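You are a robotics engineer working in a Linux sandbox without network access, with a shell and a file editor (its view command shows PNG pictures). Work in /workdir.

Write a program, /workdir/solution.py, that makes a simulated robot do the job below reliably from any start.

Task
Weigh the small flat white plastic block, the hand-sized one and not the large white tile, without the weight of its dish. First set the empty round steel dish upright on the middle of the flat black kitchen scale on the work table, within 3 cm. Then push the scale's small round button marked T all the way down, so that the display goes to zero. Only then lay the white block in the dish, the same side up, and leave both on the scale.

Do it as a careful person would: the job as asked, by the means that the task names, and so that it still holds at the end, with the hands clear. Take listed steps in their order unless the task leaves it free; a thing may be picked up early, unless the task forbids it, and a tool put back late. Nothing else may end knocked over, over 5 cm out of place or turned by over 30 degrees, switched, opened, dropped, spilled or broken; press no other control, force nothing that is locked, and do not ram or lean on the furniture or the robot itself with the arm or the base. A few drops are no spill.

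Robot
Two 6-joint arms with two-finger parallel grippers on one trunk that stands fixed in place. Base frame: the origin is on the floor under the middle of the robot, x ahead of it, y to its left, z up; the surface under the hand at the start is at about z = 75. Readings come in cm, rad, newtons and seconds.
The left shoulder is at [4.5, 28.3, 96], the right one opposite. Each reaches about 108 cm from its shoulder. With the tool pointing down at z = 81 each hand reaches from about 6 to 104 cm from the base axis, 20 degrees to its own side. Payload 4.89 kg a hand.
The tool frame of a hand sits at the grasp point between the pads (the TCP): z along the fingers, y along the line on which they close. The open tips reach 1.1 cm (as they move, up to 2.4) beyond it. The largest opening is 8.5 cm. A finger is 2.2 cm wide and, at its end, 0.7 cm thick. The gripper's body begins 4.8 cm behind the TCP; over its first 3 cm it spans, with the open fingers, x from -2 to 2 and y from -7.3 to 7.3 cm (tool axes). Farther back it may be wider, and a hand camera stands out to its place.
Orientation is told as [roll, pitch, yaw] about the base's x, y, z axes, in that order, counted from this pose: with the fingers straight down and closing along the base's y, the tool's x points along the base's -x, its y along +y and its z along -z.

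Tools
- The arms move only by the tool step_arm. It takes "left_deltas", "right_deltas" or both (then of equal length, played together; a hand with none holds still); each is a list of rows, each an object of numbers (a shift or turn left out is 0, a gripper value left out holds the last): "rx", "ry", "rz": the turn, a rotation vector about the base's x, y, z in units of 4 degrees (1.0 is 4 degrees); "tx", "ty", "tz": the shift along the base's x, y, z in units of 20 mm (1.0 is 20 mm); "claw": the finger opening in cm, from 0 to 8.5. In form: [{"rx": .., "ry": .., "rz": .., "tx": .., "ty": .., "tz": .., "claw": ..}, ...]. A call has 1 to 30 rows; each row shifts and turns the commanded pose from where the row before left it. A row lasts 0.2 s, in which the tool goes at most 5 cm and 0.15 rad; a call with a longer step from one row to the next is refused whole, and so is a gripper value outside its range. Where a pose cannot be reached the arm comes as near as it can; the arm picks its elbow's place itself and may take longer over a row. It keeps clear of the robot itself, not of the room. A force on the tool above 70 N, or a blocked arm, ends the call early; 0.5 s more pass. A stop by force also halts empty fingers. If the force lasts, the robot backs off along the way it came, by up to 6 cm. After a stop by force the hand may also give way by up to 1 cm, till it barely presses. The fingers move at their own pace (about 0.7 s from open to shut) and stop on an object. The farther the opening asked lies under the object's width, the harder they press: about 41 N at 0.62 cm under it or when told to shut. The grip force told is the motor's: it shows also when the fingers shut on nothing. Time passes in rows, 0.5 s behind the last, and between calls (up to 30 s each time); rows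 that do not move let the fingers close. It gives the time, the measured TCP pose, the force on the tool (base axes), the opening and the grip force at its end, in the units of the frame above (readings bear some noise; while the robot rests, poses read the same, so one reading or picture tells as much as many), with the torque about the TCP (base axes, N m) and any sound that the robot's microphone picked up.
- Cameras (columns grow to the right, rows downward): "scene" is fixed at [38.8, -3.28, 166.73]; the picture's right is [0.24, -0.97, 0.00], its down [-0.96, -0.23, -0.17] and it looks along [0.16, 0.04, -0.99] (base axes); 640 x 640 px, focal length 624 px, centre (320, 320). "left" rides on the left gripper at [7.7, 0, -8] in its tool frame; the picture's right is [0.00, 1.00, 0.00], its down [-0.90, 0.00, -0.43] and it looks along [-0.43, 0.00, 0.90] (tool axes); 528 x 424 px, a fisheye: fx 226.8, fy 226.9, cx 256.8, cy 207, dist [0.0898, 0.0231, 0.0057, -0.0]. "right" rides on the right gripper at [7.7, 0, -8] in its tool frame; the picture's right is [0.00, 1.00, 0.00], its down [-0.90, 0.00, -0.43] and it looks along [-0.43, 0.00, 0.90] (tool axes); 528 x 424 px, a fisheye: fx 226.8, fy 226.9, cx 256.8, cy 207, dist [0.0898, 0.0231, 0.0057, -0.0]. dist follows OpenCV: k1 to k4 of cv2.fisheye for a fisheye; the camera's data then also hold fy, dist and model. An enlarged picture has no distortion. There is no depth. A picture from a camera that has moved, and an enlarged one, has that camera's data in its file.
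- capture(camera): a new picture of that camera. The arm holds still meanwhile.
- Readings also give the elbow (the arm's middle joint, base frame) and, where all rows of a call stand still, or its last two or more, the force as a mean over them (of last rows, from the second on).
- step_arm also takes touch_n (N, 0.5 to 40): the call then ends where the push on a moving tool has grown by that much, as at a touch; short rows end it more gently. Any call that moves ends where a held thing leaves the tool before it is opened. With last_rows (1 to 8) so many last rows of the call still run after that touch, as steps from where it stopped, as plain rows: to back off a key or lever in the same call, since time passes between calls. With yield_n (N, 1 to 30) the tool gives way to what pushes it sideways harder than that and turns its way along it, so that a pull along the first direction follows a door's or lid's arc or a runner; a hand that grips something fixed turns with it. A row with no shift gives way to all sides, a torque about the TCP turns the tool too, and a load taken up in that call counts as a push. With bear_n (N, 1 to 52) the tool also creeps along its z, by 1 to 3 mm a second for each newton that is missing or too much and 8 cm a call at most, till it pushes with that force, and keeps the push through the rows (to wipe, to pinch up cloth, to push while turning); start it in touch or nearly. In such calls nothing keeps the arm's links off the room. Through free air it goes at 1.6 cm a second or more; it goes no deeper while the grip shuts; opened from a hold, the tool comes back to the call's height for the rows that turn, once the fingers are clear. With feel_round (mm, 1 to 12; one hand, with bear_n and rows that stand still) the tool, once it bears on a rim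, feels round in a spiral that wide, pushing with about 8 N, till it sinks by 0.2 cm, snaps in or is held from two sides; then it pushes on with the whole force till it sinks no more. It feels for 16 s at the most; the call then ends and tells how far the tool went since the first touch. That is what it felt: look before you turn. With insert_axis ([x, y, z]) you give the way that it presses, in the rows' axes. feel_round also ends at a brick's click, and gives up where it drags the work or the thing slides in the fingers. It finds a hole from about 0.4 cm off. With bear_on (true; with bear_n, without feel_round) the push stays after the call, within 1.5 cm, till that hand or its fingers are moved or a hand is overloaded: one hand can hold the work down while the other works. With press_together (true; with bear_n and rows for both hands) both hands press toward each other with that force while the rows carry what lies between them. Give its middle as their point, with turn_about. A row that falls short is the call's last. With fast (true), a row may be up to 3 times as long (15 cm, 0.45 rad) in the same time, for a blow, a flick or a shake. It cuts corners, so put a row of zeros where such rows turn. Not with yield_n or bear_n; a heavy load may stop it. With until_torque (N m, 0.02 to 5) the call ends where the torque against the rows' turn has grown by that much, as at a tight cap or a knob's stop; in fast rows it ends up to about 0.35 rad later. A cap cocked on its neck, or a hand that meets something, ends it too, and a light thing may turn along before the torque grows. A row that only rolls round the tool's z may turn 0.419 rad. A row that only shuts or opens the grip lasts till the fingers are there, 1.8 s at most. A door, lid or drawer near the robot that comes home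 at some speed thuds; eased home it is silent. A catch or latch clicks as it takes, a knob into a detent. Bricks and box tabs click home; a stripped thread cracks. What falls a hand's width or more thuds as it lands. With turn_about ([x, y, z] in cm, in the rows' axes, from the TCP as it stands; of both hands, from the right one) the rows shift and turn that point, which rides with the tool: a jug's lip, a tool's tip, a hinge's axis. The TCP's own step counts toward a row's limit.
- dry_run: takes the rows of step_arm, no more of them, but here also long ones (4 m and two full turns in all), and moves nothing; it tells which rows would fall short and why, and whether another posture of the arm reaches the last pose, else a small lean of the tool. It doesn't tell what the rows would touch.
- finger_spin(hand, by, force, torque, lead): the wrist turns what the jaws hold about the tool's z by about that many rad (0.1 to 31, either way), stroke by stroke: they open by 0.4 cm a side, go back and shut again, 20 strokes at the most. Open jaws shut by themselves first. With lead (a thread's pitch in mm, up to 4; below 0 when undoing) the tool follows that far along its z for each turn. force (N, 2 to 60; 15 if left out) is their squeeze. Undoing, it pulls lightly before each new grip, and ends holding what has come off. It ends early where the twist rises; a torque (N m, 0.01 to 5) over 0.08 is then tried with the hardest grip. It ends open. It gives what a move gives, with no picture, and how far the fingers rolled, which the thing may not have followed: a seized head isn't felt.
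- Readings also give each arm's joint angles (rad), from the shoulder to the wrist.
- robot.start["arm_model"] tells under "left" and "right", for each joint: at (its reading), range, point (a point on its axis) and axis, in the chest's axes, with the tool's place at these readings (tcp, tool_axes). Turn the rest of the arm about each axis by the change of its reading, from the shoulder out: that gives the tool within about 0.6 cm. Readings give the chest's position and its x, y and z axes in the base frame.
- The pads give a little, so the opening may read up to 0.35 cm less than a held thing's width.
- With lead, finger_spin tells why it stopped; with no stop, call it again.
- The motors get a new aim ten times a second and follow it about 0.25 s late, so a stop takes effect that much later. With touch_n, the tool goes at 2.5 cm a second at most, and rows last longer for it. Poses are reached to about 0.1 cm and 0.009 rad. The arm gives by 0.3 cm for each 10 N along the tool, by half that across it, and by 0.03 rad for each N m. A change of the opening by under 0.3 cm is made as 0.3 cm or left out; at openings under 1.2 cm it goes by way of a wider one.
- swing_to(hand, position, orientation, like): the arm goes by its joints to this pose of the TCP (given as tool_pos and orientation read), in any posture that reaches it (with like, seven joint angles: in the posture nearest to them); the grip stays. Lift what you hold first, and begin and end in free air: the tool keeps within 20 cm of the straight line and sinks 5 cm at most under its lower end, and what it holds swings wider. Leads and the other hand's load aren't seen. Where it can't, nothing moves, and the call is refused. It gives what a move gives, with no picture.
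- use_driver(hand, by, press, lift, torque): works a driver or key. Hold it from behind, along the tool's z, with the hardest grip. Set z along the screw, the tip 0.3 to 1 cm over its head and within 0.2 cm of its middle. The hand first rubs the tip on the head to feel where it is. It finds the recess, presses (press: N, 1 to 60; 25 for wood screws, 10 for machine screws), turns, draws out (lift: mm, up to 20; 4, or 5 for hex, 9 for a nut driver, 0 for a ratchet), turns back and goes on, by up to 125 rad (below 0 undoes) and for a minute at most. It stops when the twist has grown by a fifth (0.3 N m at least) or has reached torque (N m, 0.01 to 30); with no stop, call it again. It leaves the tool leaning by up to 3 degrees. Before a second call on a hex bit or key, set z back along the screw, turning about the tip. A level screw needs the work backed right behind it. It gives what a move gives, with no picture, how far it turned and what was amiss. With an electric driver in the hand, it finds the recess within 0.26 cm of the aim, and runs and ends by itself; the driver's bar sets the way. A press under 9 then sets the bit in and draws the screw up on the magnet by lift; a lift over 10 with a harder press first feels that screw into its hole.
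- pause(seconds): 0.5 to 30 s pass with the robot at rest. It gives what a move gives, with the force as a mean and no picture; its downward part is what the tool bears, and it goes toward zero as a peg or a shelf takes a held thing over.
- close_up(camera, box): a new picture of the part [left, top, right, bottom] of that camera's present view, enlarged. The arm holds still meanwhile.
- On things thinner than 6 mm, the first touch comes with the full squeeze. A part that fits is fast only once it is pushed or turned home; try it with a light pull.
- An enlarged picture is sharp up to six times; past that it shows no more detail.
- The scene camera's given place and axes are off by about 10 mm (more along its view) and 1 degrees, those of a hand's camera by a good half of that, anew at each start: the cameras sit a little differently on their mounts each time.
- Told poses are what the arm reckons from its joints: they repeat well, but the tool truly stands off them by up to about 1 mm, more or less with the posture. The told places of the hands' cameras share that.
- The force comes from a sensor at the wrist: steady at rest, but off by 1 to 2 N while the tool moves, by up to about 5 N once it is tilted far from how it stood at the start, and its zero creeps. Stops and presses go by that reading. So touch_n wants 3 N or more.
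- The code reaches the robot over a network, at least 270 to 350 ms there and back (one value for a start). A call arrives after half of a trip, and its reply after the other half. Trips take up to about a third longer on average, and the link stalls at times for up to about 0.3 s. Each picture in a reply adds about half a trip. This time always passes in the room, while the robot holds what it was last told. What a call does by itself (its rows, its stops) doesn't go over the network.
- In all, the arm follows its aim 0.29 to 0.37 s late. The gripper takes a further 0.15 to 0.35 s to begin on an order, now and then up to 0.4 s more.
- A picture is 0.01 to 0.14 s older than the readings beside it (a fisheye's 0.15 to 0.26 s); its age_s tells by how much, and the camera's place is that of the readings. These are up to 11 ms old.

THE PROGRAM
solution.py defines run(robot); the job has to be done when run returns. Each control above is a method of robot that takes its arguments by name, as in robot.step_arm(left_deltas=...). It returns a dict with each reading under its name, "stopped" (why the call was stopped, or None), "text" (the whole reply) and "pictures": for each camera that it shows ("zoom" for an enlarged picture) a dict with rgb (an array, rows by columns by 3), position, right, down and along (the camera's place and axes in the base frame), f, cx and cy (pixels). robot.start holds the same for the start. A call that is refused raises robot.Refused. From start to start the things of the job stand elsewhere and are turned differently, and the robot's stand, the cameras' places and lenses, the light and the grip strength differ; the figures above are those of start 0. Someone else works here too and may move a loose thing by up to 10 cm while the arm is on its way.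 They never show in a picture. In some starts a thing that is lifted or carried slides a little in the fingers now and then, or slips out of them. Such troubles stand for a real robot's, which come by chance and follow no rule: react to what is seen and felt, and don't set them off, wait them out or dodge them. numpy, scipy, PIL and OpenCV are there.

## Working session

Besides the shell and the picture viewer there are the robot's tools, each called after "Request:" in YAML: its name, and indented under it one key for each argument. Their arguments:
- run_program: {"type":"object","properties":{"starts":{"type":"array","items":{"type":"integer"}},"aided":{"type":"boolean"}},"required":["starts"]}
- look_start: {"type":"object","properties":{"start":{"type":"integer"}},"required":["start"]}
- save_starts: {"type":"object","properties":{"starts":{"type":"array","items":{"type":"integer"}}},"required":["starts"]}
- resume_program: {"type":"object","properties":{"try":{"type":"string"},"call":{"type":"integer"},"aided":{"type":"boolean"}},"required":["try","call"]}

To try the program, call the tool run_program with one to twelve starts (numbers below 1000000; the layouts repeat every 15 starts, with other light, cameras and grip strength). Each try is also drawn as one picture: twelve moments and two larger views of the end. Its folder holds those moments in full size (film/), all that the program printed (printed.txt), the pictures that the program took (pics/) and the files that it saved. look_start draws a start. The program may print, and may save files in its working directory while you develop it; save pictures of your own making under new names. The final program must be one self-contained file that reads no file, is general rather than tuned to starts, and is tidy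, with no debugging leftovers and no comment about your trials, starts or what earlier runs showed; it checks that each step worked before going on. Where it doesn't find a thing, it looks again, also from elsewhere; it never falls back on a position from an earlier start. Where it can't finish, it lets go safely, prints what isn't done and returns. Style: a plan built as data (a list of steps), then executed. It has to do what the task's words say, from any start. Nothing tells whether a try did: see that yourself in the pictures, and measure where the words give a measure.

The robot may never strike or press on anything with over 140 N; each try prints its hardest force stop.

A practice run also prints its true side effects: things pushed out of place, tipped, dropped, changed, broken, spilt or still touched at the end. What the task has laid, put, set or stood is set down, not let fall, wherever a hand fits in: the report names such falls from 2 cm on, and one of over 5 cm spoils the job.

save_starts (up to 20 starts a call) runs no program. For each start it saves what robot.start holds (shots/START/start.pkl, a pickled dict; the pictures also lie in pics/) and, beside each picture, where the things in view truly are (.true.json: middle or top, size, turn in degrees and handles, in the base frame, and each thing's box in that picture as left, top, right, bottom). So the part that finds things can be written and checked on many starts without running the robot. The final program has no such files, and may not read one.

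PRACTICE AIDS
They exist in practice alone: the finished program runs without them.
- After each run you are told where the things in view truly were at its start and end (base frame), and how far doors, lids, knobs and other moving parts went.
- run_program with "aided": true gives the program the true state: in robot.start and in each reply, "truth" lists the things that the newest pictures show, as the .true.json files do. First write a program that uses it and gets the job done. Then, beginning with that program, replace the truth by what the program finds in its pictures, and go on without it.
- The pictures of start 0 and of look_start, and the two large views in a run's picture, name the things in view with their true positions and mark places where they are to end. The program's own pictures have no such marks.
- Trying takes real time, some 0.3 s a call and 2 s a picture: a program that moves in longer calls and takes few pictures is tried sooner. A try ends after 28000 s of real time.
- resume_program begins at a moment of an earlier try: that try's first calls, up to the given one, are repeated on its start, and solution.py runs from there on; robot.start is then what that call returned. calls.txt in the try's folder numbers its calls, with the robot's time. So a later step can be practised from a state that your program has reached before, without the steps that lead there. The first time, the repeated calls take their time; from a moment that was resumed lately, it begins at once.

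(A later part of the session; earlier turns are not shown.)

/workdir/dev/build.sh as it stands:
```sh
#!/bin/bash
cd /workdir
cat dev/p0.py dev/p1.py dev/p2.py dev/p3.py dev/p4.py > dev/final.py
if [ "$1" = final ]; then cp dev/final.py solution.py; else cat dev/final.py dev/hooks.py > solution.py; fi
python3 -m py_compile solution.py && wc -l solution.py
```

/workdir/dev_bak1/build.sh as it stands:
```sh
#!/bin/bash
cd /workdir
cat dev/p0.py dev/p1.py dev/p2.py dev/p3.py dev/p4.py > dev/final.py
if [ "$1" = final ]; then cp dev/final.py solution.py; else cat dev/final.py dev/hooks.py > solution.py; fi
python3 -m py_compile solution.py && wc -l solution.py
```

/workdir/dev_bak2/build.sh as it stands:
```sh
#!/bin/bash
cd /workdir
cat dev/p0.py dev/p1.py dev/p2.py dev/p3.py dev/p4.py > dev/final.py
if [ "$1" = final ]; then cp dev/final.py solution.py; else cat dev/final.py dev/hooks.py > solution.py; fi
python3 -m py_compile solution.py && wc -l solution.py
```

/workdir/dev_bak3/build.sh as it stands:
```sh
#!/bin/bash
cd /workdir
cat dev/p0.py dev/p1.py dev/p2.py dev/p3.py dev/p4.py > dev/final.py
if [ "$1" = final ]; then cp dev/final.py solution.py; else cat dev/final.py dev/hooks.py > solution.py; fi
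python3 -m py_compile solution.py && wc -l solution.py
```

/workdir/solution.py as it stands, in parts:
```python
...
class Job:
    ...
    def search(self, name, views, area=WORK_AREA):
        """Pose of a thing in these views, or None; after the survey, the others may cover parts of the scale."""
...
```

Request:
run_program:
  starts: [57,81,83,84,85,86,88,89,90,91]
  aided: true

```text
start 57: the program ran to its end; ended at 183 s after 79 calls; force stops 0; side effects: none; picture: runs/017_start57/film.png
truly, at the start (base frame, cm): steel parts dish middle [60.7, -0.9, 77.1], turned -4.0 degrees; kitchen scale pan top [67.8, 19.0, 76.8], turned -90.0 degrees; kitchen scale tare button middle [57.4, 13.5, 76.9], slid to -0.0 (shut 0.0, open 0.2); white plastic block middle [57.1, -26.7, 75.7], turned -95.0 degrees; dish top [60.7, -0.9, 76.4], turned -4.0 degrees; lens locker door middle [65.6, -18.3, 82.7], turned to 0.0 degrees (shut 0.0, open 100.0); laptop tray middle [73.2, -18.8, 98.5], turned to -0.0 degrees (shut 0.0, open 40.0); tray side clamp middle [69.0, -39.1, 97.6], slid to 0.0 (shut 0.0, open 6.4); aluminium lens locker middle [72.2, -19.6, 83.1], turned -90.0 degrees; steel test disc middle [61.4, -34.6, 75.1], turned -70.0 degrees; tray side clamp middle [69.1, 1.5, 97.6], slid to 0.0 (shut 0.0, open 6.4); stop screw middle [58.7, -42.8, 77.9], turned -90.0 degrees; kitchen scale middle [66.0, 19.0, 75.9], turned -90.0 degrees; motor lead middle [75.6, -32.2, 75.6]; coiled motor lead middle [84.2, -32.3, 77.3], turned -90.0 degrees; steel tag middle [82.7, 45.1, 75.5], turned -73.0 degrees
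truly, at the end (base frame, cm): steel parts dish middle [67.5, 19.3, 78.9], turned -3.0 degrees; kitchen scale pan top [67.8, 19.0, 76.8], turned -90.0 degrees; kitchen scale tare button middle [57.4, 13.5, 76.9], slid to -0.0 (shut 0.0, open 0.2); white plastic block middle [67.5, 19.0, 79.7], turned -95.0 degrees; dish top [67.5, 19.3, 78.2], turned -3.0 degrees; tray side clamp middle [69.1, 1.5, 97.6], slid to 0.0 (shut 0.0, open 6.4); kitchen scale middle [66.0, 19.0, 75.9], turned -90.0 degrees; tray side clamp middle [69.0, -39.1, 97.6], slid to 0.0 (shut 0.0, open 6.4); stop screw middle [58.7, -42.8, 77.9], turned -90.0 degrees
truly, parts that move: kitchen scale tare button slides from 0 (shut) to 2 (open) mm: -0 at the start, -0 to 2 on the way, -0 at the end; lens locker door turns from 0 (shut) to 100 (open) degrees: 0 at the start, 0 to 0 on the way, 0 at the end; laptop tray turns from 0 (shut) to 40 (open) degrees: -0 at the start, -0 to -0 on the way, -0 at the end; tray side clamp slides from 0 (shut) to 64 (open) mm: 0 at the start, 0 to 0 on the way, 0 at the end; laptop lid turns from 0 (shut) to 120 (open) degrees: 106 at the start, 106 to 106 on the way, 106 at the end; next design key slides from 0 (shut) to 2 (open) mm: -0 at the start, -0 to -0 on the way, -0 at the end; mark key slides from 0 (shut) to 2 (open) mm: -0 at the start, -0 to -0 on the way, -0 at the end; frame key slides from 0 (shut) to 2 (open) mm: -0 at the start, -0 to -0 on the way, -0 at the end
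Done: the block lies in the dish on the tared scale.

start 81: the program ran to its end; ended at 215 s after 91 calls; force stops 0; side effects: none; picture: runs/017_start81/film.png
truly, at the start (base frame, cm): steel parts dish middle [64.4, -1.4, 77.1], turned -176.0 degrees; kitchen scale pan top [67.8, 19.0, 76.8], turned -90.0 degrees; kitchen scale tare button middle [57.4, 13.5, 76.9], slid to -0.0 (shut 0.0, open 0.2); white plastic block middle [57.0, -21.2, 75.7], turned -18.0 degrees; dish top [64.4, -1.4, 76.4], turned -176.0 degrees; lens locker door middle [65.6, -18.3, 82.7], turned to 0.0 degrees (shut 0.0, open 100.0); laptop tray middle [73.2, -18.8, 98.5], turned to -0.0 degrees (shut 0.0, open 40.0); tray side clamp middle [69.1, -39.1, 97.6], slid to 0.0 (shut 0.0, open 6.4); kitchen scale middle [66.0, 19.0, 75.9], turned -90.0 degrees; steel test disc middle [61.4, -34.6, 75.1], turned -70.0 degrees; stop screw middle [58.8, -42.7, 77.9], turned -90.0 degrees; aluminium lens locker middle [72.2, -19.5, 83.1], turned -90.0 degrees; steel tag middle [82.7, 45.1, 75.5], turned -73.0 degrees; tray side clamp middle [69.1, 1.5, 97.6], slid to 0.0 (shut 0.0, open 6.4); steel tag middle [82.7, 51.7, 75.5], turned -84.0 degrees; motor lead middle [75.6, -32.2, 75.6]
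truly, at the end (base frame, cm): steel parts dish middle [67.5, 19.0, 78.9], turned -178.0 degrees; kitchen scale pan top [67.8, 19.0, 76.8], turned -90.0 degrees; kitchen scale tare button middle [57.4, 13.5, 76.9], slid to -0.0 (shut 0.0, open 0.2); white plastic block middle [67.9, 18.4, 79.9], turned -89.0 degrees; dish top [67.5, 19.0, 78.2], turned -178.0 degrees; tray side clamp middle [69.1, 1.5, 97.6], slid to 0.0 (shut 0.0, open 6.4); kitchen scale middle [66.0, 19.0, 75.9], turned -90.0 degrees; tray side clamp middle [69.1, -39.1, 97.6], slid to 0.0 (shut 0.0, open 6.4); stop screw middle [58.8, -42.7, 77.9], turned -90.0 degrees
truly, parts that move: kitchen scale tare button slides from 0 (shut) to 2 (open) mm: -0 at the start, -0 to 2 on the way, -0 at the end; lens locker door turns from 0 (shut) to 100 (open) degrees: 0 at the start, 0 to 0 on the way, 0 at the end; laptop tray turns from 0 (shut) to 40 (open) degrees: -0 at the start, -0 to -0 on the way, -0 at the end; tray side clamp slides from 0 (shut) to 64 (open) mm: 0 at the start, 0 to 0 on the way, 0 at the end; next design key slides from 0 (shut) to 2 (open) mm: -0 at the start, -0 to -0 on the way, -0 at the end; mark key slides from 0 (shut) to 2 (open) mm: -0 at the start, -0 to -0 on the way, -0 at the end; laptop lid turns from 0 (shut) to 120 (open) degrees: 106 at the start, 106 to 106 on the way, 106 at the end; frame key slides from 0 (shut) to 2 (open) mm: -0 at the start, -0 to -0 on the way, -0 at the end
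While trying to lay the block in the dish: the arm was stopped: stopped in row 8 (left hand): the held thing left the tool; the commanded pose is now the measured one.
Done: the block lies in the dish on the tared scale.

start 83: the program ran to its end; ended at 184 s after 81 calls; force stops 0; side effects: none; picture: runs/017_start83/film.png
truly, at the start (base frame, cm): steel parts dish middle [77.1, -4.6, 77.1], turned 1.0 degrees; kitchen scale pan top [72.8, 14.0, 76.8], turned -90.0 degrees; kitchen scale tare button middle [62.4, 8.5, 76.9], slid to -0.0 (shut 0.0, open 0.2); white plastic block middle [63.1, -28.2, 75.7], turned -90.0 degrees; dish top [77.1, -4.6, 76.4], turned 1.0 degrees; laptop tray middle [78.2, -23.8, 98.5], turned to -0.0 degrees (shut 0.0, open 40.0); lens locker door middle [70.6, -23.3, 82.7], turned to 0.0 degrees (shut 0.0, open 100.0); tray side clamp middle [74.0, -44.1, 97.6], slid to 0.0 (shut 0.0, open 6.4); tray side clamp middle [74.1, -3.5, 97.6], slid to 0.0 (shut 0.0, open 6.4); aluminium lens locker middle [77.2, -24.6, 83.1], turned -90.0 degrees; steel test disc middle [66.4, -39.6, 75.1], turned -70.0 degrees; stop screw middle [63.7, -47.8, 77.9], turned -90.0 degrees; round metal plug middle [80.9, -42.0, 75.8], turned -86.0 degrees; kitchen scale middle [71.0, 14.0, 75.9], turned -90.0 degrees; coiled motor lead middle [89.2, -37.3, 77.3], turned -90.0 degrees; white backing tile middle [74.2, -59.4, 78.0], turned -90.0 degrees
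truly, at the end (base frame, cm): steel parts dish middle [72.3, 14.2, 78.9], turned 1.0 degrees; kitchen scale pan top [72.8, 14.0, 76.8], turned -90.0 degrees; kitchen scale tare button middle [62.4, 8.5, 76.9], slid to -0.0 (shut 0.0, open 0.2); white plastic block middle [72.3, 14.0, 79.7], turned -90.0 degrees; dish top [72.3, 14.2, 78.2], turned 1.0 degrees; kitchen scale middle [71.0, 14.0, 75.9], turned -90.0 degrees; tray side clamp middle [74.1, -3.5, 97.6], slid to 0.0 (shut 0.0, open 6.4)
truly, parts that move: kitchen scale tare button slides from 0 (shut) to 2 (open) mm: -0 at the start, -0 to 2 on the way, -0 at the end; laptop tray turns from 0 (shut) to 40 (open) degrees: -0 at the start, -0 to -0 on the way, -0 at the end; lens locker door turns from 0 (shut) to 100 (open) degrees: 0 at the start, 0 to 0 on the way, 0 at the end; tray side clamp slides from 0 (shut) to 64 (open) mm: 0 at the start, 0 to 0 on the way, 0 at the end; next design key slides from 0 (shut) to 2 (open) mm: -0 at the start, -0 to -0 on the way, -0 at the end; mark key slides from 0 (shut) to 2 (open) mm: -0 at the start, -0 to -0 on the way, -0 at the end; laptop lid turns from 0 (shut) to 120 (open) degrees: 106 at the start, 106 to 106 on the way, 106 at the end; frame key slides from 0 (shut) to 2 (open) mm: -0 at the start, -0 to -0 on the way, -0 at the end
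Done: the block lies in the dish on the tared scale.

start 84: the program ran to its end; ended at 221 s after 92 calls; force stops 0; side effects: none; picture: runs/017_start84/film.png
truly, at the start (base frame, cm): steel parts dish middle [68.0, 4.4, 77.1], turned -98.0 degrees; kitchen scale pan top [67.8, 24.0, 76.8], turned -90.0 degrees; kitchen scale tare button middle [57.4, 18.5, 76.9], slid to -0.0 (shut 0.0, open 0.2); white plastic block middle [58.5, -15.1, 75.7], turned -13.0 degrees; dish top [68.0, 4.4, 76.4], turned -98.0 degrees; laptop tray middle [73.2, -13.8, 98.5], turned to -0.0 degrees (shut 0.0, open 40.0); tray side clamp middle [69.0, -34.1, 97.6], slid to 0.0 (shut 0.0, open 6.4); lens locker door middle [65.6, -13.3, 82.7], turned to 0.0 degrees (shut 0.0, open 100.0); aluminium lens locker middle [72.2, -14.6, 83.1], turned -90.0 degrees; steel test disc middle [61.4, -29.6, 75.1], turned -70.0 degrees; round metal plug middle [75.9, -32.0, 75.8], turned -86.0 degrees; tray side clamp middle [69.1, 6.5, 97.6], slid to 0.0 (shut 0.0, open 6.4); stop screw middle [58.7, -37.8, 77.9], turned -90.0 degrees; kitchen scale middle [66.0, 24.0, 75.9], turned -90.0 degrees; white backing tile middle [69.2, -49.4, 78.0], turned -90.0 degrees; rotary lead middle [94.5, -40.6, 82.4]
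truly, at the end (base frame, cm): steel parts dish middle [67.0, 24.3, 78.9], turned -96.0 degrees; kitchen scale pan top [67.8, 24.0, 76.8], turned -90.0 degrees; kitchen scale tare button middle [57.4, 18.5, 76.9], slid to -0.0 (shut 0.0, open 0.2); white plastic block middle [67.0, 24.1, 79.7], turned -109.0 degrees; dish top [67.0, 24.3, 78.2], turned -96.0 degrees; tray side clamp middle [69.1, 6.5, 97.6], slid to 0.0 (shut 0.0, open 6.4); kitchen scale middle [66.0, 24.0, 75.9], turned -90.0 degrees; stop screw middle [58.7, -37.8, 77.9], turned -90.0 degrees; tray side clamp middle [69.0, -34.1, 97.6], slid to 0.0 (shut 0.0, open 6.4)
truly, parts that move: kitchen scale tare button slides from 0 (shut) to 2 (open) mm: -0 at the start, -0 to 2 on the way, -0 at the end; laptop tray turns from 0 (shut) to 40 (open) degrees: -0 at the start, -0 to -0 on the way, -0 at the end; tray side clamp slides from 0 (shut) to 64 (open) mm: 0 at the start, 0 to 0 on the way, 0 at the end; lens locker door turns from 0 (shut) to 100 (open) degrees: 0 at the start, 0 to 0 on the way, 0 at the end; laptop lid turns from 0 (shut) to 120 (open) degrees: 106 at the start, 106 to 106 on the way, 106 at the end; next design key slides from 0 (shut) to 2 (open) mm: -0 at the start, -0 to -0 on the way, -0 at the end; mark key slides from 0 (shut) to 2 (open) mm: -0 at the start, -0 to -0 on the way, -0 at the end; frame key slides from 0 (shut) to 2 (open) mm: -0 at the start, -0 to -0 on the way, -0 at the end
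Done: the block lies in the dish on the tared scale.

start 85: the program ran to its end; ended at 217 s after 92 calls; force stops 0; side effects: none; picture: runs/017_start85/film.png
truly, at the start (base frame, cm): steel parts dish middle [62.0, -5.1, 77.1], turned 86.0 degrees; kitchen scale pan top [67.8, 14.0, 76.8], turned -90.0 degrees; kitchen scale tare button middle [57.4, 8.5, 76.9], slid to -0.0 (shut 0.0, open 0.2); white plastic block middle [57.0, -31.0, 75.7], turned -178.0 degrees; dish top [62.0, -5.1, 76.4], turned 86.0 degrees; tray side clamp middle [69.1, -3.5, 97.6], slid to 0.0 (shut 0.0, open 6.4); tray side clamp middle [69.1, -44.1, 97.6], slid to 0.0 (shut 0.0, open 6.4); kitchen scale middle [66.0, 14.0, 75.9], turned -90.0 degrees; laptop tray middle [73.2, -23.8, 98.5], turned to -0.0 degrees (shut 0.0, open 40.0); lens locker door middle [65.6, -23.3, 82.7], turned to 0.0 degrees (shut 0.0, open 100.0); stop screw middle [58.8, -47.7, 77.9], turned -90.0 degrees; steel test disc middle [61.4, -39.6, 75.1], turned -70.0 degrees; aluminium lens locker middle [72.2, -24.5, 83.1], turned -90.0 degrees; lens cap middle [67.2, -62.1, 109.0], turned -90.0 degrees; motor lead middle [75.6, -37.2, 75.6]; round metal plug middle [75.9, -42.0, 75.8], turned -86.0 degrees
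truly, at the end (base frame, cm): steel parts dish middle [67.2, 13.9, 78.9], turned 83.0 degrees; kitchen scale pan top [67.8, 14.0, 76.8], turned -90.0 degrees; kitchen scale tare button middle [57.4, 8.5, 76.9], slid to -0.0 (shut 0.0, open 0.2); white plastic block middle [67.2, 14.2, 79.7], turned 71.0 degrees; dish top [67.2, 13.9, 78.2], turned 83.0 degrees; kitchen scale middle [66.0, 14.0, 75.9], turned -90.0 degrees; tray side clamp middle [69.1, -3.5, 97.6], slid to 0.0 (shut 0.0, open 6.4); tray side clamp middle [69.1, -44.1, 97.6], slid to 0.0 (shut 0.0, open 6.4); stop screw middle [58.8, -47.7, 77.9], turned -90.0 degrees
truly, parts that move: kitchen scale tare button slides from 0 (shut) to 2 (open) mm: -0 at the start, -0 to 2 on the way, -0 at the end; tray side clamp slides from 0 (shut) to 64 (open) mm: 0 at the start, 0 to 0 on the way, 0 at the end; laptop tray turns from 0 (shut) to 40 (open) degrees: -0 at the start, -0 to -0 on the way, -0 at the end; lens locker door turns from 0 (shut) to 100 (open) degrees: 0 at the start, 0 to 0 on the way, 0 at the end; laptop lid turns from 0 (shut) to 120 (open) degrees: 106 at the start, 106 to 106 on the way, 106 at the end; next design key slides from 0 (shut) to 2 (open) mm: -0 at the start, -0 to -0 on the way, -0 at the end; mark key slides from 0 (shut) to 2 (open) mm: -0 at the start, -0 to -0 on the way, -0 at the end; frame key slides from 0 (shut) to 2 (open) mm: -0 at the start, -0 to -0 on the way, -0 at the end
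Done: the block lies in the dish on the tared scale.

start 86: the program ran to its end; ended at 268 s after 114 calls; force stops 0; side effects: none; picture: runs/017_start86/film.png
truly, at the start (base frame, cm): steel parts dish middle [60.5, 5.0, 77.1], turned -90.0 degrees; kitchen scale pan top [67.8, 24.0, 76.8], turned -90.0 degrees; kitchen scale tare button middle [57.4, 18.5, 76.9], slid to -0.0 (shut 0.0, open 0.2); white plastic block middle [57.3, -17.2, 75.7], turned -31.0 degrees; dish top [60.5, 5.0, 76.4], turned -90.0 degrees; laptop tray middle [73.2, -13.8, 98.5], turned to -0.0 degrees (shut 0.0, open 40.0); lens locker door middle [65.6, -13.3, 82.7], turned to 0.0 degrees (shut 0.0, open 100.0); tray side clamp middle [69.1, 6.5, 97.6], slid to 0.0 (shut 0.0, open 6.4); tray side clamp middle [69.0, -34.1, 97.6], slid to 0.0 (shut 0.0, open 6.4); aluminium lens locker middle [72.2, -14.6, 83.1], turned -90.0 degrees; steel test disc middle [61.4, -29.6, 75.1], turned -70.0 degrees; stop screw middle [58.7, -37.8, 77.9], turned -90.0 degrees; kitchen scale middle [66.0, 24.0, 75.9], turned -90.0 degrees; steel tag middle [82.7, 50.1, 75.5], turned -73.0 degrees; motor lead middle [75.6, -27.2, 75.6]; steel tag middle [82.7, 56.7, 75.5], turned -84.0 degrees
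truly, at the end (base frame, cm): steel parts dish middle [68.2, 24.4, 78.9], turned -95.0 degrees; kitchen scale pan top [67.8, 24.0, 76.8], turned -90.0 degrees; kitchen scale tare button middle [57.4, 18.5, 76.9], slid to -0.0 (shut 0.0, open 0.2); white plastic block middle [68.3, 23.9, 79.8], turned -83.0 degrees; dish top [68.2, 24.4, 78.2], turned -95.0 degrees; tray side clamp middle [69.1, 6.5, 97.6], slid to 0.0 (shut 0.0, open 6.4); kitchen scale middle [66.0, 24.0, 75.9], turned -90.0 degrees; stop screw middle [58.7, -37.8, 77.9], turned -90.0 degrees; tray side clamp middle [69.0, -34.1, 97.6], slid to 0.0 (shut 0.0, open 6.4)
truly, parts that move: kitchen scale tare button slides from 0 (shut) to 2 (open) mm: -0 at the start, -0 to 2 on the way, -0 at the end; laptop tray turns from 0 (shut) to 40 (open) degrees: -0 at the start, -0 to -0 on the way, -0 at the end; lens locker door turns from 0 (shut) to 100 (open) degrees: 0 at the start, 0 to 0 on the way, 0 at the end; tray side clamp slides from 0 (shut) to 64 (open) mm: 0 at the start, 0 to 0 on the way, 0 at the end; next design key slides from 0 (shut) to 2 (open) mm: -0 at the start, -0 to -0 on the way, -0 at the end; mark key slides from 0 (shut) to 2 (open) mm: -0 at the start, -0 to -0 on the way, -0 at the end; laptop lid turns from 0 (shut) to 120 (open) degrees: 106 at the start, 106 to 106 on the way, 106 at the end; frame key slides from 0 (shut) to 2 (open) mm: -0 at the start, -0 to -0 on the way, -0 at the end
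While trying to set the dish on the middle of the scale: the dish is not where it was.
While trying to lay the block in the dish: the arm was stopped: stopped in row 12 (left hand): the held thing left the tool; the commanded pose is now the measured one.
Done: the block lies in the dish on the tared scale.

start 88: the program ran to its end; ended at 250 s after 105 calls; force stops 0; side effects: none; picture: runs/017_start88/film.png
truly, at the start (base frame, cm): steel parts dish middle [57.8, -5.7, 77.1], turned 179.0 degrees; kitchen scale pan top [62.8, 14.0, 76.8], turned -90.0 degrees; kitchen scale tare button middle [52.4, 8.5, 76.9], slid to -0.0 (shut 0.0, open 0.2); white plastic block middle [50.0, -31.9, 75.7], turned 0.0 degrees; dish top [57.8, -5.7, 76.4], turned 179.0 degrees; laptop tray middle [68.2, -23.8, 98.5], turned to -0.0 degrees (shut 0.0, open 40.0); tray side clamp middle [64.0, -44.1, 97.6], slid to 0.0 (shut 0.0, open 6.4); lens locker door middle [60.6, -23.3, 82.7], turned to 0.0 degrees (shut 0.0, open 100.0); aluminium lens locker middle [67.2, -24.6, 83.1], turned -90.0 degrees; tray side clamp middle [64.1, -3.5, 97.6], slid to 0.0 (shut 0.0, open 6.4); kitchen scale middle [61.0, 14.0, 75.9], turned -90.0 degrees; coiled motor lead middle [79.2, -37.3, 77.3], turned -90.0 degrees; steel test disc middle [56.4, -39.6, 75.1], turned -70.0 degrees; stop screw middle [53.7, -47.8, 77.9], turned -90.0 degrees; laser head middle [82.1, -62.1, 116.5], slid to -0.0 (shut -10.0, open 12.0); round metal plug middle [82.9, -51.8, 78.3], turned 88.0 degrees
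truly, at the end (base frame, cm): steel parts dish middle [63.0, 14.5, 78.9], turned 174.0 degrees; kitchen scale pan top [62.8, 14.0, 76.8], turned -90.0 degrees; kitchen scale tare button middle [52.4, 8.5, 76.9], slid to -0.0 (shut 0.0, open 0.2); white plastic block middle [63.2, 14.2, 79.9], turned -90.0 degrees; dish top [63.0, 14.5, 78.2], turned 174.0 degrees; kitchen scale middle [61.0, 14.0, 75.9], turned -90.0 degrees; tray side clamp middle [64.1, -3.5, 97.6], slid to 0.0 (shut 0.0, open 6.4); lens cap middle [62.2, -62.1, 109.0], turned -90.0 degrees; tray side clamp middle [64.0, -44.1, 97.6], slid to 0.0 (shut 0.0, open 6.4); stop screw middle [53.7, -47.8, 77.9], turned -90.0 degrees; steel test disc middle [56.4, -39.6, 75.1], turned -70.0 degrees
truly, parts that move: kitchen scale tare button slides from 0 (shut) to 2 (open) mm: -0 at the start, -0 to 2 on the way, -0 at the end; laptop tray turns from 0 (shut) to 40 (open) degrees: -0 at the start, -0 to -0 on the way, -0 at the end; tray side clamp slides from 0 (shut) to 64 (open) mm: 0 at the start, 0 to 0 on the way, 0 at the end; lens locker door turns from 0 (shut) to 100 (open) degrees: 0 at the start, 0 to 0 on the way, 0 at the end; laser head slides from -100 (shut) to 120 (open) mm: -0 at the start, -0 to -0 on the way, -0 at the end; next design key slides from 0 (shut) to 2 (open) mm: -0 at the start, -0 to -0 on the way, -0 at the end; mark key slides from 0 (shut) to 2 (open) mm: -0 at the start, -0 to -0 on the way, -0 at the end; laptop lid turns from 0 (shut) to 120 (open) degrees: 106 at the start, 106 to 106 on the way, 106 at the end
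While trying to set the dish on the middle of the scale: the dish is not where it was.
Done: the block lies in the dish on the tared scale.

start 89: the program ran to its end; ended at 214 s after 94 calls; force stops 0; side effects: none; picture: runs/017_start89/film.png
truly, at the start (base frame, cm): steel parts dish middle [63.5, -0.5, 77.1], turned 12.0 degrees; kitchen scale pan top [67.8, 19.0, 76.8], turned -90.0 degrees; kitchen scale tare button middle [57.4, 13.5, 76.9], slid to -0.0 (shut 0.0, open 0.2); white plastic block middle [56.2, -18.4, 75.7], turned 155.0 degrees; dish top [63.5, -0.5, 76.4], turned 12.0 degrees; laptop tray middle [73.2, -18.8, 98.5], turned to -0.0 degrees (shut 0.0, open 40.0); lens locker door middle [65.6, -18.3, 82.7], turned to 0.0 degrees (shut 0.0, open 100.0); aluminium lens locker middle [72.2, -19.6, 83.1], turned -90.0 degrees; tray side clamp middle [69.1, 1.5, 97.6], slid to 0.0 (shut 0.0, open 6.4); tray side clamp middle [69.0, -39.1, 97.6], slid to 0.0 (shut 0.0, open 6.4); steel test disc middle [61.4, -34.6, 75.1], turned -70.0 degrees; stop screw middle [58.7, -42.8, 77.9], turned -90.0 degrees; kitchen scale middle [66.0, 19.0, 75.9], turned -90.0 degrees; white backing tile middle [69.2, -54.4, 78.0], turned -90.0 degrees; coiled data lead middle [98.7, -27.1, 77.2], turned -90.0 degrees; blue stepper drive middle [99.8, -33.6, 79.4], turned -96.0 degrees
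truly, at the end (base frame, cm): steel parts dish middle [67.1, 19.0, 78.9], turned 15.0 degrees; kitchen scale pan top [67.8, 19.0, 76.8], turned -90.0 degrees; kitchen scale tare button middle [57.4, 13.5, 76.9], slid to -0.0 (shut 0.0, open 0.2); white plastic block middle [67.0, 19.2, 79.7], turned 82.0 degrees; dish top [67.1, 19.0, 78.2], turned 15.0 degrees; tray side clamp middle [69.1, 1.5, 97.6], slid to 0.0 (shut 0.0, open 6.4); kitchen scale middle [66.0, 19.0, 75.9], turned -90.0 degrees; tray side clamp middle [69.0, -39.1, 97.6], slid to 0.0 (shut 0.0, open 6.4); stop screw middle [58.7, -42.8, 77.9], turned -90.0 degrees
truly, parts that move: kitchen scale tare button slides from 0 (shut) to 2 (open) mm: -0 at the start, -0 to 2 on the way, -0 at the end; laptop tray turns from 0 (shut) to 40 (open) degrees: -0 at the start, -0 to -0 on the way, -0 at the end; lens locker door turns from 0 (shut) to 100 (open) degrees: 0 at the start, 0 to 0 on the way, 0 at the end; tray side clamp slides from 0 (shut) to 64 (open) mm: 0 at the start, 0 to 0 on the way, 0 at the end; next design key slides from 0 (shut) to 2 (open) mm: -0 at the start, -0 to -0 on the way, -0 at the end; mark key slides from 0 (shut) to 2 (open) mm: -0 at the start, -0 to -0 on the way, -0 at the end; laptop lid turns from 0 (shut) to 120 (open) degrees: 106 at the start, 106 to 106 on the way, 106 at the end; frame key slides from 0 (shut) to 2 (open) mm: -0 at the start, -0 to -0 on the way, -0 at the end
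Done: the block lies in the dish on the tared scale.

start 90: the program ran to its end; ended at 244 s after 106 calls; force stops 0; side effects: none; picture: runs/017_start90/film.png
truly, at the start (base frame, cm): steel parts dish middle [61.6, -6.7, 77.1], turned 178.0 degrees; kitchen scale pan top [67.8, 14.0, 76.8], turned -90.0 degrees; kitchen scale tare button middle [57.4, 8.5, 76.9], slid to -0.0 (shut 0.0, open 0.2); white plastic block middle [57.6, -25.3, 75.7], turned 10.0 degrees; dish top [61.6, -6.7, 76.4], turned 178.0 degrees; laptop tray middle [73.2, -23.8, 98.5], turned to -0.0 degrees (shut 0.0, open 40.0); tray side clamp middle [69.0, -44.1, 97.6], slid to 0.0 (shut 0.0, open 6.4); steel tag middle [82.7, 40.1, 75.5], turned -73.0 degrees; lens locker door middle [65.6, -23.3, 82.7], turned to 0.0 degrees (shut 0.0, open 100.0); steel tag middle [82.7, 46.7, 75.5], turned -84.0 degrees; aluminium lens locker middle [72.2, -24.6, 83.1], turned -90.0 degrees; tray of blanks middle [87.5, 46.5, 75.7], turned -90.0 degrees; red anodised card middle [90.5, 42.0, 75.5], turned -85.0 degrees; black anodised card middle [90.5, 42.0, 75.4], turned -90.0 degrees; tray side clamp middle [69.1, -3.5, 97.6], slid to 0.0 (shut 0.0, open 6.4); kitchen scale middle [66.0, 14.0, 75.9], turned -90.0 degrees
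truly, at the end (base frame, cm): steel parts dish middle [67.4, 13.9, 78.9], turned 178.0 degrees; kitchen scale pan top [67.8, 14.0, 76.8], turned -90.0 degrees; kitchen scale tare button middle [57.4, 8.5, 76.9], slid to -0.0 (shut 0.0, open 0.2); white plastic block middle [67.4, 14.2, 79.7], turned 87.0 degrees; dish top [67.4, 13.9, 78.2], turned 178.0 degrees; kitchen scale middle [66.0, 14.0, 75.9], turned -90.0 degrees; tray side clamp middle [69.1, -3.5, 97.6], slid to 0.0 (shut 0.0, open 6.4); tray side clamp middle [69.0, -44.1, 97.6], slid to 0.0 (shut 0.0, open 6.4); stop screw middle [58.7, -47.8, 77.9], turned -90.0 degrees
truly, parts that move: kitchen scale tare button slides from 0 (shut) to 2 (open) mm: -0 at the start, -0 to 2 on the way, -0 at the end; laptop tray turns from 0 (shut) to 40 (open) degrees: -0 at the start, -0 to -0 on the way, -0 at the end; tray side clamp slides from 0 (shut) to 64 (open) mm: 0 at the start, 0 to 0 on the way, 0 at the end; lens locker door turns from 0 (shut) to 100 (open) degrees: 0 at the start, 0 to 0 on the way, 0 at the end; next design key slides from 0 (shut) to 2 (open) mm: -0 at the start, -0 to -0 on the way, -0 at the end; mark key slides from 0 (shut) to 2 (open) mm: -0 at the start, -0 to -0 on the way, -0 at the end; laptop lid turns from 0 (shut) to 120 (open) degrees: 106 at the start, 106 to 106 on the way, 106 at the end; frame key slides from 0 (shut) to 2 (open) mm: -0 at the start, -0 to -0 on the way, -0 at the end
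While trying to set the dish on the middle of the scale: the dish is not where it was.
Done: the block lies in the dish on the tared scale.

start 91: the program ran to its end; ended at 193 s after 83 calls; force stops 0; side effects: none; picture: runs/017_start91/film.png
truly, at the start (base frame, cm): steel parts dish middle [65.5, 5.0, 77.1], turned -90.0 degrees; kitchen scale pan top [72.8, 24.0, 76.8], turned -90.0 degrees; kitchen scale tare button middle [62.4, 18.5, 76.9], slid to -0.0 (shut 0.0, open 0.2); white plastic block middle [61.3, -22.9, 75.7], turned 91.0 degrees; dish top [65.5, 5.0, 76.4], turned -90.0 degrees; laptop tray middle [78.2, -13.8, 98.5], turned to -0.0 degrees (shut 0.0, open 40.0); lens locker door middle [70.6, -13.3, 82.7], turned to 0.0 degrees (shut 0.0, open 100.0); aluminium lens locker middle [77.2, -14.6, 83.1], turned -90.0 degrees; tray side clamp middle [74.0, -34.1, 97.6], slid to 0.0 (shut 0.0, open 6.4); tray side clamp middle [74.1, 6.5, 97.6], slid to 0.0 (shut 0.0, open 6.4); steel test disc middle [66.4, -29.6, 75.1], turned -70.0 degrees; stop screw middle [63.7, -37.8, 77.9], turned -90.0 degrees; kitchen scale middle [71.0, 24.0, 75.9], turned -90.0 degrees; white backing tile middle [74.2, -49.4, 78.0], turned -90.0 degrees; coiled data lead middle [103.7, -22.1, 77.2], turned -90.0 degrees
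truly, at the end (base frame, cm): steel parts dish middle [72.3, 23.8, 78.9], turned -88.0 degrees; kitchen scale pan top [72.8, 24.0, 76.8], turned -90.0 degrees; kitchen scale tare button middle [62.4, 18.5, 76.9], slid to -0.0 (shut 0.0, open 0.2); white plastic block middle [72.2, 24.1, 79.8], turned 83.0 degrees; dish top [72.3, 23.8, 78.2], turned -88.0 degrees; tray side clamp middle [74.1, 6.5, 97.6], slid to 0.0 (shut 0.0, open 6.4); kitchen scale middle [71.0, 24.0, 75.9], turned -90.0 degrees
truly, parts that move: kitchen scale tare button slides from 0 (shut) to 2 (open) mm: -0 at the start, -0 to 2 on the way, -0 at the end; laptop tray turns from 0 (shut) to 40 (open) degrees: -0 at the start, -0 to -0 on the way, -0 at the end; lens locker door turns from 0 (shut) to 100 (open) degrees: 0 at the start, 0 to 0 on the way, 0 at the end; tray side clamp slides from 0 (shut) to 64 (open) mm: 0 at the start, 0 to 0 on the way, 0 at the end; laptop lid turns from 0 (shut) to 120 (open) degrees: 106 at the start, 106 to 106 on the way, 106 at the end; next design key slides from 0 (shut) to 2 (open) mm: -0 at the start, -0 to -0 on the way, -0 at the end; mark key slides from 0 (shut) to 2 (open) mm: -0 at the start, -0 to -0 on the way, -0 at the end; frame key slides from 0 (shut) to 2 (open) mm: -0 at the start, -0 to -0 on the way, -0 at the end
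Done: the block lies in the dish on the tared scale.
```

```bash
cd /workdir && python3 - <<'EOF'
import re,glob,numpy as np
for d in sorted(glob.glob('runs/017_*')):
    T=open(d+'/dev.txt').read().splitlines()
    F=[np.linalg.norm(eval(m[1])) for l in T if (m:=re.search(r" F (\[.*?\])",l))]
    E=[np.linalg.norm([float(x) for x in m[1].split()]) for l in T if l.startswith(('      FIND','      LOAD')) and (m:=re.search(r"ERR \[(.*?)\]",l))]
    S={n:min(float(m[1]) for l in T if (m:=re.match(r"      FIND %s .* sup ([\d.]+)"%n,l))) for n in ('scale','dish','block','locker')}
    last=[l for l in T if l.startswith('      FIND block')][-1]
    print(d[9:],'maxF %.0f'%max(F),'max err %.2f'%max(E),S,re.sub(r'\s+',' ',last)[11:])
EOF
dev/build.sh final && grep -c 'dev hooks\|pickle\|open(' solution.py; md5sum solution.py
```

```text
start57 maxF 16 max err 0.48 {'scale': 0.84, 'dish': 0.85, 'block': 0.98, 'locker': 0.75}  [67.68 18.98 79.03] y-98 t3.1 sup 0.98 ERR [0.17 0.02 0.03] tilt 2 dyaw -0.5
start81 maxF 15 max err 0.25 {'scale': 0.9, 'dish': 0.84, 'block': 0.97, 'locker': 0.74}  [67.93 18.57 79.12] y-92 t6.3 sup 0.98 ERR [ 0.02 0.1 -0.08] tilt 5 dyaw -0.0
start83 maxF 16 max err 0.28 {'scale': 0.86, 'dish': 0.77, 'block': 0.98, 'locker': 0.63}  [72.16 14.04 79.01] y-93 t2.5 sup 0.98 ERR [-0.14 0.01 0.01] tilt 1 dyaw -0.3
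start84 maxF 15 max err 0.58 {'scale': 0.87, 'dish': 0.8, 'block': 0.98, 'locker': 0.71}  [67.09 24.42 78.9 ] y-112 t1.9 sup 0.99 ERR [ 0.08 0.29 -0.1 ] tilt 1 dyaw -0.5
start85 maxF 16 max err 0.34 {'scale': 0.9, 'dish': 0.86, 'block': 0.99, 'locker': 0.73}  [67.31 14.2 78.9 ] y68 t3.9 sup 0.99 ERR [ 0.13 0.04 -0.1 ] tilt 1 dyaw -0.7
start86 maxF 16 max err 0.52 {'scale': 0.87, 'dish': 0.87, 'block': 0.97, 'locker': 0.81}  [68.32 24.07 79.07] y-87 t1.4 sup 0.99 ERR [ 0.04 0.17 -0.03] tilt 1 dyaw -0.8
start88 maxF 17 max err 0.72 {'scale': 0.91, 'dish': 0.88, 'block': 0.98, 'locker': 0.72}  [63.18 14.31 79.13] y-93 t1.2 sup 0.99 ERR [-0.02 0.12 -0.07] tilt 2 dyaw -0.8
start89 maxF 15 max err 0.65 {'scale': 0.85, 'dish': 0.85, 'block': 0.98, 'locker': 0.72}  [67.22 19.24 79. ] y79 t5.6 sup 0.98 ERR [0.23 0.11 0. ] tilt 1 dyaw -0.4
start90 maxF 15 max err 0.22 {'scale': 0.85, 'dish': 0.81, 'block': 0.97, 'locker': 0.68}  [67.49 14.26 78.99] y84 t6.3 sup 0.97 ERR [ 0.1 0.13 -0.02] tilt 0 dyaw -0.2
start91 maxF 16 max err 0.37 {'scale': 0.86, 'dish': 0.87, 'block': 0.98, 'locker': 0.78}  [72.08 23.94 79. ] y79 t6.6 sup 0.98 ERR [-0.12 -0.08 -0.11] tilt 1 dyaw -1.0
1188 solution.py
0
37980d54b1777c987aa959f8e62bdee4  solution.py
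```

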